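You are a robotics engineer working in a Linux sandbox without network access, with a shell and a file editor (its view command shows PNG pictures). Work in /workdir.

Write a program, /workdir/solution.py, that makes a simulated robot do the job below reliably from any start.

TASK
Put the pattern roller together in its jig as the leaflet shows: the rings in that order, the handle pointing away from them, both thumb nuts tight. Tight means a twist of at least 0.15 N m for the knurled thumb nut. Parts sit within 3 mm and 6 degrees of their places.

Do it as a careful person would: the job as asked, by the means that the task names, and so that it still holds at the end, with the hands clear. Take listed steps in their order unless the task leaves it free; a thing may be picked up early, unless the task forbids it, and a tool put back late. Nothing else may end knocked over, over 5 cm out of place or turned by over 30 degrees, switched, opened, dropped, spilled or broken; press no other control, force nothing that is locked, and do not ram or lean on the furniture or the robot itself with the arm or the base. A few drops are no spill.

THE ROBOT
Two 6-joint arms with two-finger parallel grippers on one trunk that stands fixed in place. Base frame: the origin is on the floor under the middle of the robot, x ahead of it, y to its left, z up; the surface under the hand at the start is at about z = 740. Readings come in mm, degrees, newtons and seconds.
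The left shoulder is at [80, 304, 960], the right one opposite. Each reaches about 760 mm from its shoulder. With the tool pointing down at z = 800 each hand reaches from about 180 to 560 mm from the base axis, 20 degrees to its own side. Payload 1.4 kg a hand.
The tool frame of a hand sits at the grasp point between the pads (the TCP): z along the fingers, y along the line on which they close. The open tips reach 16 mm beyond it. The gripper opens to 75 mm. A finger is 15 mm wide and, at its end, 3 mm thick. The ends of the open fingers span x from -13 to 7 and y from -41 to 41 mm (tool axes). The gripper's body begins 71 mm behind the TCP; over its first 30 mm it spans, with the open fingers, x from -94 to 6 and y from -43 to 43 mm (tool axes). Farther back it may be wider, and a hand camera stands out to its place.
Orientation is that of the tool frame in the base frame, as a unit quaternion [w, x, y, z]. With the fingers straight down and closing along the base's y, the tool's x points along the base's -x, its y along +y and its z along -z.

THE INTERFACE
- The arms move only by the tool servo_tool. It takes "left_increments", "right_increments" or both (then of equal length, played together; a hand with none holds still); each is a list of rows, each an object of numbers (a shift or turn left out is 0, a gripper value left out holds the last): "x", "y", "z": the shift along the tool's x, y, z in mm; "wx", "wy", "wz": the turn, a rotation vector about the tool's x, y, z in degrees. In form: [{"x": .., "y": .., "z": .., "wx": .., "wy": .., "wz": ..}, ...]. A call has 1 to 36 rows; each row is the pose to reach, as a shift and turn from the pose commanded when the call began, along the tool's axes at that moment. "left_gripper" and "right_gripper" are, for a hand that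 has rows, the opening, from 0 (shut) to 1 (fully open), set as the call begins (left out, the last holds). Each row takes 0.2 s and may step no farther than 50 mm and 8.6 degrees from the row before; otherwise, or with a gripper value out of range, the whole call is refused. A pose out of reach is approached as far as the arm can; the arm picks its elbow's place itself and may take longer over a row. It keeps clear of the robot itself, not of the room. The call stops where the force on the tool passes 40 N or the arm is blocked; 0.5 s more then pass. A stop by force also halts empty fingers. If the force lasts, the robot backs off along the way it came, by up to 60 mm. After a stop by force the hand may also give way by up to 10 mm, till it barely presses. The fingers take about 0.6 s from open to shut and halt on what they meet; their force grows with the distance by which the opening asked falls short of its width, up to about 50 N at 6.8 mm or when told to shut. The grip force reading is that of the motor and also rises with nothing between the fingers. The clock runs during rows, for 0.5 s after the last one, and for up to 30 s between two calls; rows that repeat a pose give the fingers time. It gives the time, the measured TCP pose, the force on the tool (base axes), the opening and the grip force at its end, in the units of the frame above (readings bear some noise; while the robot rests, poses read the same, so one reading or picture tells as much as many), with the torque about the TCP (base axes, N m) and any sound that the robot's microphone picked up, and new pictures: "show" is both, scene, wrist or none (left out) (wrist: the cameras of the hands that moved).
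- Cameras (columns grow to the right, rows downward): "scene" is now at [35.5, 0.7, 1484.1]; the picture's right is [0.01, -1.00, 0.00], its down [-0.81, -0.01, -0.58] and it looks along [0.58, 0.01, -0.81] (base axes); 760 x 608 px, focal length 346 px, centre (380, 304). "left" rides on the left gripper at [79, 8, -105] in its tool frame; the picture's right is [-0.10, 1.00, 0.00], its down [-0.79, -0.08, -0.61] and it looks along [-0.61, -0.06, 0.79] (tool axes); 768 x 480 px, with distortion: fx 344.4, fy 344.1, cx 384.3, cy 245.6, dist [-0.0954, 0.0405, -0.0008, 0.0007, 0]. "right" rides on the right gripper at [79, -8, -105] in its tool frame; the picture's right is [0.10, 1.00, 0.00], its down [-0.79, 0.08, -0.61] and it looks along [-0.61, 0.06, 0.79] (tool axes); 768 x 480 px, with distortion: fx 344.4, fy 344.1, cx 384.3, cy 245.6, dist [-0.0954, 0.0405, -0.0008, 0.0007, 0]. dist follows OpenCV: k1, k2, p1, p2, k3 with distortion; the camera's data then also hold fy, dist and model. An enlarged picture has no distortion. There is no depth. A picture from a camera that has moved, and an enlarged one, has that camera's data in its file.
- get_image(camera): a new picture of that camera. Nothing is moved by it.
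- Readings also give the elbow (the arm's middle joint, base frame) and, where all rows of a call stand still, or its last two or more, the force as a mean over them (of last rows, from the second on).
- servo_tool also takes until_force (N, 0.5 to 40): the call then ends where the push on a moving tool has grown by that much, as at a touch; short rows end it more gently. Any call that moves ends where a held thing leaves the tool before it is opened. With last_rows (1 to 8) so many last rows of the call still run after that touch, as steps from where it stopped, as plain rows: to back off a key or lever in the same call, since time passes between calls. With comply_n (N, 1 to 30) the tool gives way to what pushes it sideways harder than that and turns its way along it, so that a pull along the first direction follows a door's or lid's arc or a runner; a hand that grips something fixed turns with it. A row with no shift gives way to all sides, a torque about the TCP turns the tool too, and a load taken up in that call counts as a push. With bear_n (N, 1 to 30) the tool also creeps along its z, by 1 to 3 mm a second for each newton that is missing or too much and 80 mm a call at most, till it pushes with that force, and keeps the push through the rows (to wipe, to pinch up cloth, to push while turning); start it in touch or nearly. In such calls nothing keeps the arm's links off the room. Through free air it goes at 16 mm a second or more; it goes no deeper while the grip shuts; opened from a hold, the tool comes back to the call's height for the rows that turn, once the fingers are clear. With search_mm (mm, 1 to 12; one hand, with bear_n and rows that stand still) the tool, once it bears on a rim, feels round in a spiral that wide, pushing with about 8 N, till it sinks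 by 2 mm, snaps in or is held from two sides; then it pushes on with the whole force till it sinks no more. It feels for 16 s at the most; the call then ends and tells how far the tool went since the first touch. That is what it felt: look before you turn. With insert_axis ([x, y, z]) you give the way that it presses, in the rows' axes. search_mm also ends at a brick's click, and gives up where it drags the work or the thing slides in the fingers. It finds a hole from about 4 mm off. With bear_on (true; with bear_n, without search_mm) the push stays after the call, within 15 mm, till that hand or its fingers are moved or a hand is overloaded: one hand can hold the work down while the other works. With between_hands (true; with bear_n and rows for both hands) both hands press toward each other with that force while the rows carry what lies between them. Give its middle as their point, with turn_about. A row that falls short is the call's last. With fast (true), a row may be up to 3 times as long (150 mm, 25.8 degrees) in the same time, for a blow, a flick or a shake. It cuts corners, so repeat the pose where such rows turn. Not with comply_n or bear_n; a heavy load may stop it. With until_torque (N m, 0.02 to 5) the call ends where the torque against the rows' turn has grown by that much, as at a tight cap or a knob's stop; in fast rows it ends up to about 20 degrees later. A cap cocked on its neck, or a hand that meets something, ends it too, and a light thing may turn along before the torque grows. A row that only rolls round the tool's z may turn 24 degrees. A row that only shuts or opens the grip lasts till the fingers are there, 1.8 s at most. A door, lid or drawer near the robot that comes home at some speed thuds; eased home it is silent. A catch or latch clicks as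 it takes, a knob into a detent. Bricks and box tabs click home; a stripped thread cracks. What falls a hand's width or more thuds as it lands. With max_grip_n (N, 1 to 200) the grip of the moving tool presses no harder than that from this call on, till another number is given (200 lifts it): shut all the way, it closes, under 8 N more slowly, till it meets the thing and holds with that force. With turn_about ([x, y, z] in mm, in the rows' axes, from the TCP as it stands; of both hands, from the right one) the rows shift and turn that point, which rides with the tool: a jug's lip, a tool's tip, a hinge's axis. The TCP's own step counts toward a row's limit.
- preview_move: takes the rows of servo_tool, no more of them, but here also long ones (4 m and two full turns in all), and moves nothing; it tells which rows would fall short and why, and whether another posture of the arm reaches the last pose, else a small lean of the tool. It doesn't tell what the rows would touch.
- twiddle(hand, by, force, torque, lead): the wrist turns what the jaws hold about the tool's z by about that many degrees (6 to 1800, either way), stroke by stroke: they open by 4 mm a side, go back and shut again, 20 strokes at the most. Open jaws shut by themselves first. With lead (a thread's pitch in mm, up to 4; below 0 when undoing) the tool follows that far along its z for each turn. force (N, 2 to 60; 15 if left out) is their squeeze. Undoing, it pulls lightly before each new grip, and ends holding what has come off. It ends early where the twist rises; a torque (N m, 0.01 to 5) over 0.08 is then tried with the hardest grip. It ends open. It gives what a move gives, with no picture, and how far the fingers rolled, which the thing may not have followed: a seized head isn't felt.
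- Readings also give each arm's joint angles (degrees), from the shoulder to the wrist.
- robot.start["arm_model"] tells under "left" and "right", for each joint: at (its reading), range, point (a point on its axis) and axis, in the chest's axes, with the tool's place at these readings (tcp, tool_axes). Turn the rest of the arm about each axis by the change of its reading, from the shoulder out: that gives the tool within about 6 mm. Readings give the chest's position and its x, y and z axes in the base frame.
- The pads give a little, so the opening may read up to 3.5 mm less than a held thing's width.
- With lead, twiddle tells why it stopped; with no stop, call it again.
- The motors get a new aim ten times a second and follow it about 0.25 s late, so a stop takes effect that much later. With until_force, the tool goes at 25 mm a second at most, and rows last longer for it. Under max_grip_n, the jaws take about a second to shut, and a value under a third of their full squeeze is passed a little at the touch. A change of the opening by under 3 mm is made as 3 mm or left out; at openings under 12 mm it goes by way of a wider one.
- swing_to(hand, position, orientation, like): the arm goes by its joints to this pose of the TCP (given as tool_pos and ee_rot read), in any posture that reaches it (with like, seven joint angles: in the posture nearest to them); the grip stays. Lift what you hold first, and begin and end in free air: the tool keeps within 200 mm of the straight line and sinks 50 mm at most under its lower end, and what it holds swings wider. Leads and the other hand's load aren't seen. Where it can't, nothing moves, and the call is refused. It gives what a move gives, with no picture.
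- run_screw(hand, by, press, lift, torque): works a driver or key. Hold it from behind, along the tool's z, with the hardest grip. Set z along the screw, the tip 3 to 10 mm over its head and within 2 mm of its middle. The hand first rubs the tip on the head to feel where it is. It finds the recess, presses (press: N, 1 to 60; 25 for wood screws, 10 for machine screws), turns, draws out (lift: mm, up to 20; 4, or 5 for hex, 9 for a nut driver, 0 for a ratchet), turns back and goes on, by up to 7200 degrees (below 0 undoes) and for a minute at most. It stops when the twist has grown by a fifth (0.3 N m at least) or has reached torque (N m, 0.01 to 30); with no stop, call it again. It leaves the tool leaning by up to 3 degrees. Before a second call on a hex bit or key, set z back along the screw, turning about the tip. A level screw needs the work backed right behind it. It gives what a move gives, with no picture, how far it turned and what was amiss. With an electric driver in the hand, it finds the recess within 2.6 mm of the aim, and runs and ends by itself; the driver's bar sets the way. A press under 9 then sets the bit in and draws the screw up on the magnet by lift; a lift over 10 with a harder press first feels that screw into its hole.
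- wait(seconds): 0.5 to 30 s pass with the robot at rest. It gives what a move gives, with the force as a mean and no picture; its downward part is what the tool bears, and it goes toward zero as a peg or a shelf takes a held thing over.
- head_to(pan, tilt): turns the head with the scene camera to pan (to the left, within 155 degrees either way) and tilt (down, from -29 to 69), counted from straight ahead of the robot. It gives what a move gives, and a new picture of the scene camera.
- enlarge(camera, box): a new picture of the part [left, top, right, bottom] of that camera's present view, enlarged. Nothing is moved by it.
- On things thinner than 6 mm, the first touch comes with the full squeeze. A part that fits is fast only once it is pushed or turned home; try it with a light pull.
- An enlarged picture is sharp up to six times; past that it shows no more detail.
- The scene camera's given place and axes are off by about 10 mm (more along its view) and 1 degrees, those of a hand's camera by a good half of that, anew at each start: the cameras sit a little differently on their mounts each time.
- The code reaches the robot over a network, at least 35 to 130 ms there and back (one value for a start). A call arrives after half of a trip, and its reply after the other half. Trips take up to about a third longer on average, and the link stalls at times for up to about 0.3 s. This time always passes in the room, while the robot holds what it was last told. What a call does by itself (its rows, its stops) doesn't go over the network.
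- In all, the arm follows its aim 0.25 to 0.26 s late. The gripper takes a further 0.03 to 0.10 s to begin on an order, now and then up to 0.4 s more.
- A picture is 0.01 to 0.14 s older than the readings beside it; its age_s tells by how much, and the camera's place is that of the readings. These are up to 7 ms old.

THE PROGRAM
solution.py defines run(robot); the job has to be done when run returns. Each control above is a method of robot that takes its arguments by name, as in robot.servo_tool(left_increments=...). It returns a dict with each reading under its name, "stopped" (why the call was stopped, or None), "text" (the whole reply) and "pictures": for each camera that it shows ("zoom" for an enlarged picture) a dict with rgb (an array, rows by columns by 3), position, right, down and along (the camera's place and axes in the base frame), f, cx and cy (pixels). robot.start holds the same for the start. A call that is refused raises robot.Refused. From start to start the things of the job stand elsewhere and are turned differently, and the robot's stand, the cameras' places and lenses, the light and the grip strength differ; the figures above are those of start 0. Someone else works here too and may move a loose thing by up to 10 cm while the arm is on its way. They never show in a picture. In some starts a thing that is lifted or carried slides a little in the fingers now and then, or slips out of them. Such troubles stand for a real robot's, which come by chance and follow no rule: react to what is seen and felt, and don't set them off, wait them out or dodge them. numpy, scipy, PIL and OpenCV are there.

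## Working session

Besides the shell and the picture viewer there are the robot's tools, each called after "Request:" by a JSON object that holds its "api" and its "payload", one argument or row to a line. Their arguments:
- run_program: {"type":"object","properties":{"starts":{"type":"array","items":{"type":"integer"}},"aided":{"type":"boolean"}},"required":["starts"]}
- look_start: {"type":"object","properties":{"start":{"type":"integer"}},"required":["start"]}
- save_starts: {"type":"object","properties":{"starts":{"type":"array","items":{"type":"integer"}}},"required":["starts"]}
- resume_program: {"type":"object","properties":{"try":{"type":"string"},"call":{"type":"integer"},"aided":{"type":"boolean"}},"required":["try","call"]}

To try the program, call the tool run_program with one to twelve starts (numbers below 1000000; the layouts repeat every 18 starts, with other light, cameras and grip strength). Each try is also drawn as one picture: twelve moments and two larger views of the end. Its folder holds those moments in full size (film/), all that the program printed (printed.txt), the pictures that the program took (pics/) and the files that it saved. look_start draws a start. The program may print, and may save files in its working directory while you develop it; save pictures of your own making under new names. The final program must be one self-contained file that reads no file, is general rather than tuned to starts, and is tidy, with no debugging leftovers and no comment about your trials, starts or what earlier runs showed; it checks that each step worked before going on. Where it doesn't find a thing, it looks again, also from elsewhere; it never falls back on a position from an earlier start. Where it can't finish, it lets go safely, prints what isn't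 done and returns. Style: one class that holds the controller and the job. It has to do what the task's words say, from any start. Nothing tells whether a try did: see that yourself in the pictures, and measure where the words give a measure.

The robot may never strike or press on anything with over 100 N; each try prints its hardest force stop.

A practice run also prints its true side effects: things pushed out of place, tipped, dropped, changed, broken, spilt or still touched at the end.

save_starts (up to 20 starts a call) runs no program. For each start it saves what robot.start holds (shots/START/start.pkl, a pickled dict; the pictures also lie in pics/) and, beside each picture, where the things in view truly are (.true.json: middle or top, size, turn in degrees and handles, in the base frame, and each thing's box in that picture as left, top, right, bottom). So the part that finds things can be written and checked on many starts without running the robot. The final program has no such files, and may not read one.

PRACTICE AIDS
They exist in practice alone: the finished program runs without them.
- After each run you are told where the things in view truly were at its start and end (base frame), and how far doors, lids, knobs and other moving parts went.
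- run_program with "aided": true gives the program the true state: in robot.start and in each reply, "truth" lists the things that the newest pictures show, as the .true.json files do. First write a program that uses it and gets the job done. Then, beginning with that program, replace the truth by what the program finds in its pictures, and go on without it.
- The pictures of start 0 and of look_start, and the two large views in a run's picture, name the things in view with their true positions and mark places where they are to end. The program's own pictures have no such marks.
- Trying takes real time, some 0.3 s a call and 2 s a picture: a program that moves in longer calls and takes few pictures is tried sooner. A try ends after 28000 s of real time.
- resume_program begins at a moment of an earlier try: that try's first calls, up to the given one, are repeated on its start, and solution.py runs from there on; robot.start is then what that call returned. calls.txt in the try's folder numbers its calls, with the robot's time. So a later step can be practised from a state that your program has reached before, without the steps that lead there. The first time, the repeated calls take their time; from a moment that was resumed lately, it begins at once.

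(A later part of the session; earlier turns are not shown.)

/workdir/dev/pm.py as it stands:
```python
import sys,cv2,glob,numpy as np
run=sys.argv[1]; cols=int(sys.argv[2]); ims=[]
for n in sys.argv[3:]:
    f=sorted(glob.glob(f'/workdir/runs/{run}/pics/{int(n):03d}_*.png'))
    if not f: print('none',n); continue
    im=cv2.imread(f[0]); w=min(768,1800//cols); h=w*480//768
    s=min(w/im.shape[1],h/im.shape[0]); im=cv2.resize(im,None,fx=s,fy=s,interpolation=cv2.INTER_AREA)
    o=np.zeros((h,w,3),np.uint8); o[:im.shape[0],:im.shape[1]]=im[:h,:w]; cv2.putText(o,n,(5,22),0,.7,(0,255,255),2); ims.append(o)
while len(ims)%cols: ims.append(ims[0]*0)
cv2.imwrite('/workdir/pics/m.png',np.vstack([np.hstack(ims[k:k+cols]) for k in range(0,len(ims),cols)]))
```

Request:
{"api": "run_program", "payload": {
  "starts": [82,123,106,107]
}}

```text
start 82: the program ran to its end; ended at 1315 s after 1082 calls; force stops 0; side effects: none; picture: runs/063_start82/film.png
truly, at the start (base frame, mm): white bush middle [287.0, -65.0, 756.0], turned -72.0 degrees; teal pattern ring middle [293.0, 318.0, 760.0], turned 14.0 degrees; yellow pattern ring middle [527.0, 142.0, 760.0], turned 45.0 degrees; pink pattern ring middle [510.0, 289.0, 760.0], turned 116.0 degrees; pink pattern ring middle [292.0, 113.0, 760.0], turned 31.0 degrees; teal pattern ring middle [560.0, 365.0, 760.0], turned -142.0 degrees; yellow pattern ring middle [365.0, 295.0, 760.0], turned 149.0 degrees; white bush middle [389.0, 130.0, 756.0], turned 130.0 degrees; black sleeve middle [516.0, -93.0, 774.0], turned 14.0 degrees; black sleeve middle [454.0, -111.0, 774.0], turned -17.0 degrees; wooden handle middle [525.0, -268.0, 764.0], turned -44.0 degrees; side plate middle [400.0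, -130.0, 761.0], turned -87.0 degrees; knurled thumb nut middle [529.0, -6.0, 759.0], turned 78.0 degrees; knurled thumb nut middle [379.0, 83.0, 759.0], turned 61.0 degrees; roller frame middle [470.0, 90.0, 823.0], turned -90.0 degrees; roller project board middle [435.0, 70.0, 753.0], turned -90.0 degrees
truly, at the end (base frame, mm): white bush middle [470.0, 116.0, 764.0], turned -22.0 degrees; teal pattern ring middle [470.0, 115.0, 840.0], turned -75.0 degrees; yellow pattern ring middle [471.0, 116.0, 856.0], turned 36.0 degrees; pink pattern ring middle [470.0, 116.0, 808.0], turned 45.0 degrees; pink pattern ring middle [470.0, 116.0, 824.0], turned -59.0 degrees; teal pattern ring middle [470.0, 116.0, 776.0], turned 126.0 degrees; yellow pattern ring middle [471.0, 116.0, 792.0], turned 67.0 degrees; white bush middle [470.0, 116.0, 868.0], turned 179.0 degrees; black sleeve middle [470.0, 66.0, 850.0], turned 31.0 degrees; black sleeve middle [471.0, 66.0, 782.0], turned -4.0 degrees; wooden handle middle [470.0, 14.0, 816.0], turned -90.0 degrees; side plate middle [470.0, 91.0, 877.0], turned -90.0 degrees; knurled thumb nut middle [470.0, 66.0, 888.0], turned -37.0 degrees; knurled thumb nut middle [470.0, 116.0, 888.0], turned 88.0 degrees
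The roller is put together and both nuts are tight.

start 123: the program ran to its end; ended at 1389 s after 1198 calls; force stops 0; side effects: none; picture: runs/063_start123/film.png
truly, at the start (base frame, mm): white bush middle [611.0, 175.0, 756.0], turned 103.0 degrees; teal pattern ring middle [416.0, 399.0, 760.0], turned 145.0 degrees; yellow pattern ring middle [496.0, 216.0, 760.0], turned 180.0 degrees; pink pattern ring middle [579.0, 278.0, 760.0], turned 47.0 degrees; pink pattern ring middle [399.0, 206.0, 760.0], turned -116.0 degrees; yellow pattern ring middle [329.0, 254.0, 757.0], turned 89.0 degrees; white bush middle [445.0, -45.0, 756.0], turned -167.0 degrees; black sleeve middle [475.0, -232.0, 774.0], turned -5.0 degrees; black sleeve middle [341.0, -100.0, 774.0], turned 105.0 degrees; wooden handle middle [510.0, -131.0, 764.0], turned -93.0 degrees; side plate middle [450.0, -130.0, 761.0], turned -87.0 degrees; knurled thumb nut middle [572.0, 28.0, 759.0], turned -116.0 degrees; knurled thumb nut middle [514.0, -10.0, 759.0], turned 71.0 degrees; roller frame middle [520.0, 90.0, 823.0], turned -90.0 degrees; roller project board middle [485.0, 70.0, 753.0], turned -90.0 degrees; teal t-shirt middle [679.0, -446.0, 772.0], its own corners (two of the hem, then the upper outer ends) [[591.0, -454.0, 742.0], [664.0, -441.0, 741.0], [724.0, -544.0, 741.0], [620.0, -370.0, 741.0]], the middle of its top edge [766.0, -469.0, 742.0], 21% lying open
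truly, at the end (base frame, mm): white bush middle [520.0, 114.0, 764.0], turned 134.0 degrees; teal pattern ring middle [520.0, 114.0, 776.0], turned 74.0 degrees; yellow pattern ring middle [520.0, 114.0, 792.0], turned 110.0 degrees; pink pattern ring middle [520.0, 115.0, 808.0], turned 46.0 degrees; pink pattern ring middle [520.0, 115.0, 824.0], turned -74.0 degrees; teal pattern ring middle [520.0, 115.0, 840.0], turned -141.0 degrees; yellow pattern ring middle [520.0, 115.0, 856.0], turned 40.0 degrees; white bush middle [520.0, 115.0, 868.0], turned 149.0 degrees; black sleeve middle [520.0, 65.0, 850.0], turned 20.0 degrees; black sleeve middle [520.0, 64.0, 782.0], turned -125.0 degrees; wooden handle middle [521.0, 13.0, 816.0], turned -89.0 degrees; side plate middle [520.0, 90.0, 877.0], turned -90.0 degrees; knurled thumb nut middle [520.0, 115.0, 888.0], turned 95.0 degrees; knurled thumb nut middle [520.0, 65.0, 888.0], turned 154.0 degrees
Making room: it slipped out of the fingers
Step 14, nut: it is not where it was
The roller is put together and both nuts are tight.

start 106: the program ran to its end; ended at 1209 s after 895 calls; force stops 0; side effects: none; picture: runs/063_start106/film.png
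truly, at the start (base frame, mm): white bush middle [250.0, 50.0, 756.0], turned 33.0 degrees; teal pattern ring middle [296.0, 155.0, 760.0], turned 176.0 degrees; yellow pattern ring middle [479.0, -3.0, 760.0], turned -178.0 degrees; pink pattern ring middle [359.0, 112.0, 760.0], turned 59.0 degrees; pink pattern ring middle [390.0, 20.0, 760.0], turned -176.0 degrees; teal pattern ring middle [514.0, 218.0, 760.0], turned -159.0 degrees; yellow pattern ring middle [228.0, 128.0, 757.0], turned -47.0 degrees; white bush middle [526.0, -219.0, 756.0], turned -33.0 degrees; black sleeve middle [451.0, -248.0, 774.0], turned -169.0 degrees; black sleeve middle [457.0, -405.0, 774.0], turned 33.0 degrees; wooden handle middle [428.0, -355.0, 764.0], turned 171.0 degrees; side plate middle [350.0, -280.0, 761.0], turned -87.0 degrees; knurled thumb nut middle [334.0, -150.0, 759.0], turned 37.0 degrees; knurled thumb nut middle [454.0, -197.0, 759.0], turned 83.0 degrees; roller frame middle [420.0, -60.0, 823.0], turned -90.0 degrees; roller project board middle [385.0, -80.0, 753.0], turned -90.0 degrees
truly, at the end (base frame, mm): white bush middle [420.0, -35.0, 764.0], turned 24.0 degrees; teal pattern ring middle [420.0, -35.0, 840.0], turned 86.0 degrees; yellow pattern ring middle [420.0, -34.0, 792.0], turned -176.0 degrees; pink pattern ring middle [420.0, -35.0, 808.0], turned -29.0 degrees; pink pattern ring middle [420.0, -35.0, 824.0], turned 155.0 degrees; teal pattern ring middle [420.0, -35.0, 776.0], turned 107.0 degrees; yellow pattern ring middle [420.0, -35.0, 856.0], turned 128.0 degrees; white bush middle [420.0, -35.0, 868.0], turned -56.0 degrees; black sleeve middle [420.0, -85.0, 782.0], turned 174.0 degrees; black sleeve middle [420.0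, -84.0, 850.0], turned 12.0 degrees; wooden handle middle [421.0, -136.0, 816.0], turned -89.0 degrees; side plate middle [420.0, -59.0, 877.0], turned -89.0 degrees; knurled thumb nut middle [420.0, -35.0, 888.0], turned 61.0 degrees; knurled thumb nut middle [420.0, -85.0, 888.0], turned 55.0 degrees; spotted cloth middle [582.0, 421.0, 755.0], its own corners [[718.0, 491.0, 741.0], [503.0, 501.0, 741.0], [455.0, 343.0, 741.0], [698.0, 353.0, 742.0]], 38% lying open; teal t-shirt middle [579.0, -596.0, 772.0], its own corners (two of the hem, then the upper outer ends) [[491.0, -604.0, 742.0], [564.0, -591.0, 741.0], [624.0, -694.0, 741.0], [520.0, -520.0, 741.0]], the middle of its top edge [666.0, -619.0, 742.0], 21% lying open
The roller is put together and both nuts are tight.

start 107: the program ran to its end; ended at 1222 s after 983 calls; force stops 0; side effects: none; picture: runs/063_start107/film.png
truly, at the start (base frame, mm): white bush middle [559.0, 134.0, 756.0], turned -25.0 degrees; teal pattern ring middle [294.0, 306.0, 760.0], turned 46.0 degrees; yellow pattern ring middle [297.0, 19.0, 760.0], turned 77.0 degrees; pink pattern ring middle [402.0, 220.0, 760.0], turned -105.0 degrees; pink pattern ring middle [422.0, 115.0, 760.0], turned 174.0 degrees; teal pattern ring middle [377.0, 410.0, 756.0], turned 46.0 degrees; yellow pattern ring middle [276.0, 188.0, 756.0], turned -77.0 degrees; white bush middle [571.0, -72.0, 756.0], turned 158.0 degrees; black sleeve middle [347.0, -178.0, 774.0], turned 94.0 degrees; black sleeve middle [512.0, -141.0, 774.0], turned 101.0 degrees; wooden handle middle [503.0, -231.0, 764.0], turned -165.0 degrees; side plate middle [400.0, -180.0, 761.0], turned -87.0 degrees; knurled thumb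 nut middle [469.0, -41.0, 759.0], turned 178.0 degrees; knurled thumb nut middle [581.0, -117.0, 759.0], turned -94.0 degrees; roller frame middle [470.0, 40.0, 823.0], turned -90.0 degrees; roller project board middle [435.0, 20.0, 753.0], turned -90.0 degrees
truly, at the end (base frame, mm): white bush middle [469.0, 65.0, 764.0], turned -113.0 degrees; teal pattern ring middle [469.0, 65.0, 776.0], turned -94.0 degrees; yellow pattern ring middle [469.0, 65.0, 792.0], turned 142.0 degrees; pink pattern ring middle [470.0, 65.0, 808.0], turned -96.0 degrees; pink pattern ring middle [470.0, 65.0, 824.0], turned 136.0 degrees; teal pattern ring middle [470.0, 65.0, 840.0], turned -79.0 degrees; yellow pattern ring middle [470.0, 65.0, 856.0], turned 126.0 degrees; white bush middle [470.0, 65.0, 868.0], turned 128.0 degrees; black sleeve middle [470.0, 16.0, 850.0], turned 106.0 degrees; black sleeve middle [470.0, 15.0, 782.0], turned 113.0 degrees; wooden handle middle [471.0, -36.0, 816.0], turned -89.0 degrees; side plate middle [470.0, 40.0, 877.0], turned -89.0 degrees; knurled thumb nut middle [470.0, 65.0, 888.0], turned -65.0 degrees; knurled thumb nut middle [470.0, 15.0, 888.0], turned -117.0 degrees
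The roller is put together and both nuts are tight.
```

```bash
cd /workdir && cmp solution.py final_v12.py && echo "same as tested" && python -m py_compile solution.py && grep -n "open(\|pickle\|truth\|LOG\|DBG\|imwrite" solution.py; grep -n "^import\|^from\|^class\|^def run" solution.py; ls runs/063_start123/pics 2>/dev/null | grep 'scene.png' | tr '\n' ' '; echo; ls runs/063_start123/pics 2>/dev/null | grep png | cut -d_ -f1 | sort -n | awk '$1>60 && $1<150' | tr '\n' ' '
```

```text
same as tested
6:from contextlib import suppress
7:from types import SimpleNamespace as Record
9:import cv2
10:import numpy as np
11:from numpy.linalg import inv, norm
12:from scipy.optimize import least_squares
13:from scipy.spatial import ConvexHull
14:from scipy.spatial.transform import Rotation
270:class Roller:
1810:def run(robot):
000_scene.png 005_scene.png 1036_scene.png 110_scene.png 
069 073 083 093 094 097 103 110 111 112 113 114 115 116 117 118 124 125 129 134 140 141 146 
```

```bash
cd /workdir && python dev/pm.py 063_start123 3 5 93 94 97 103 110 124 125 129
```

```text
(no output)
```

View /workdir/pics/m.png

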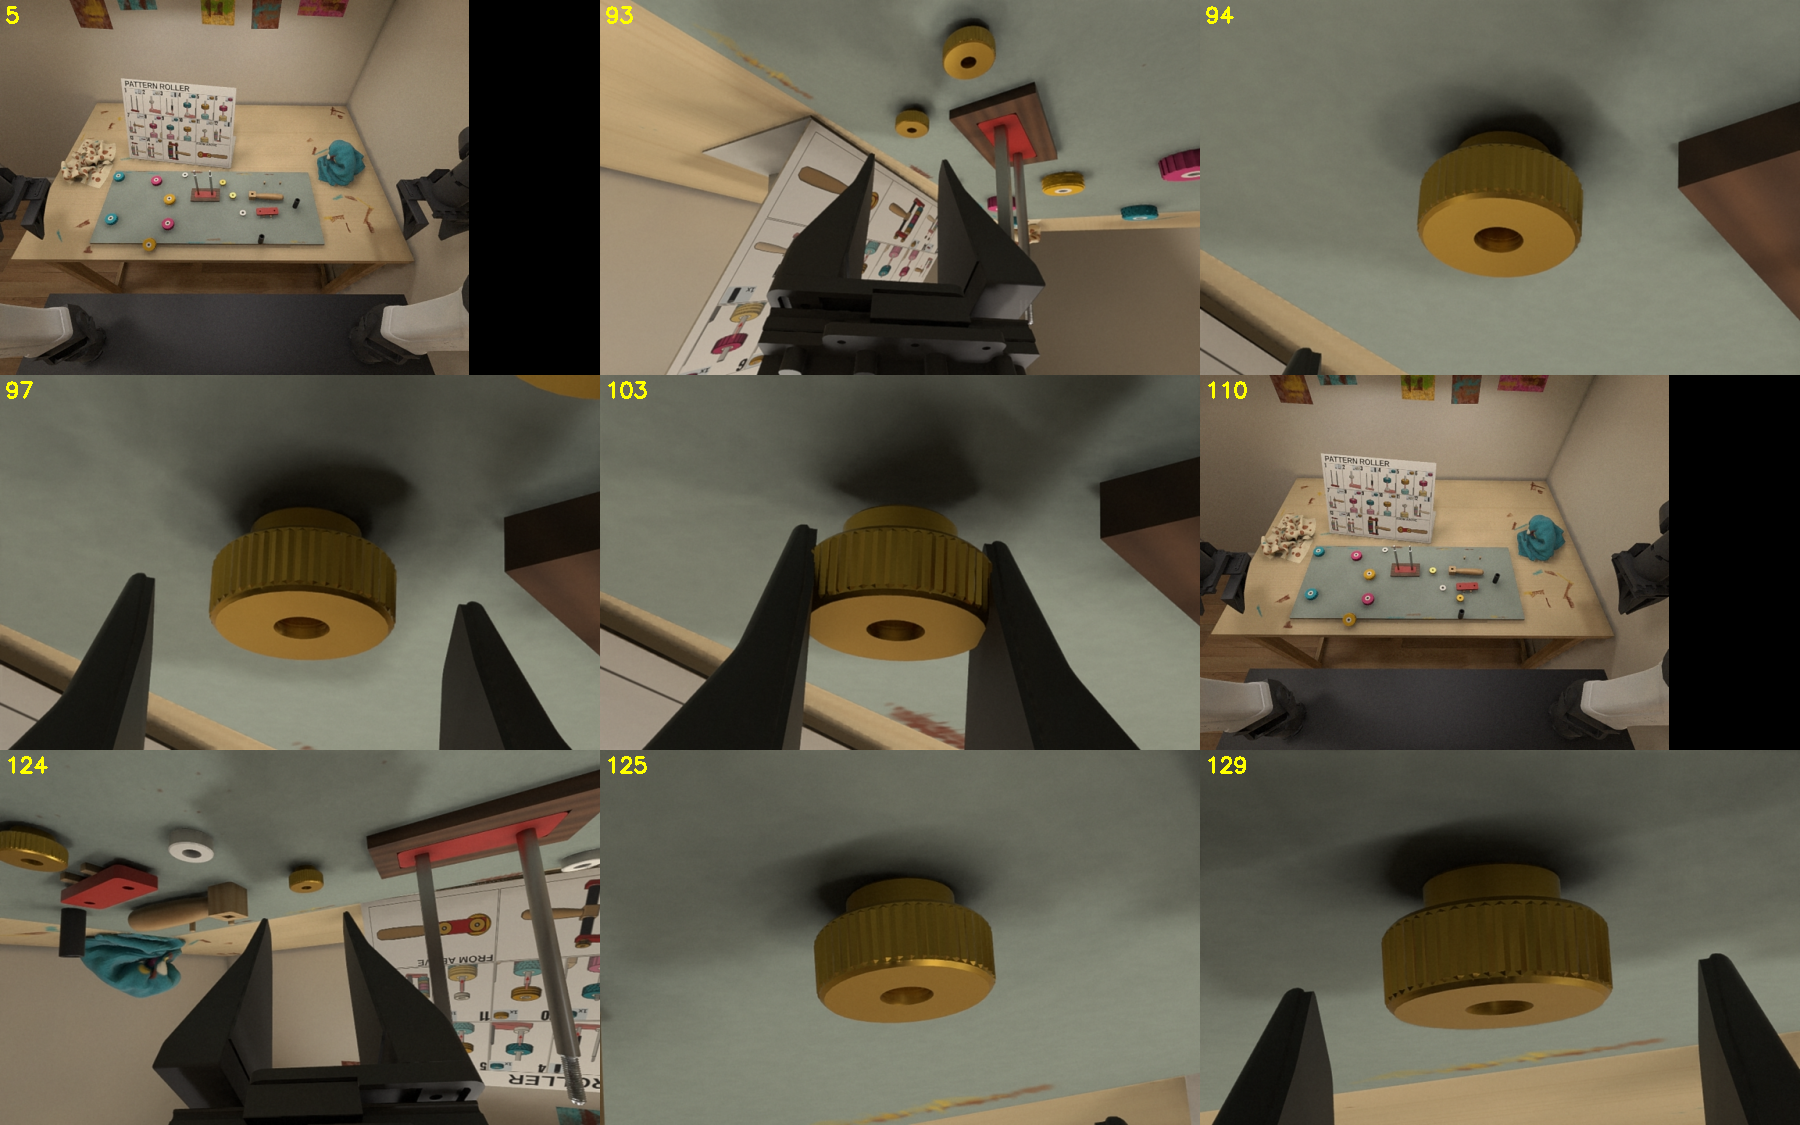

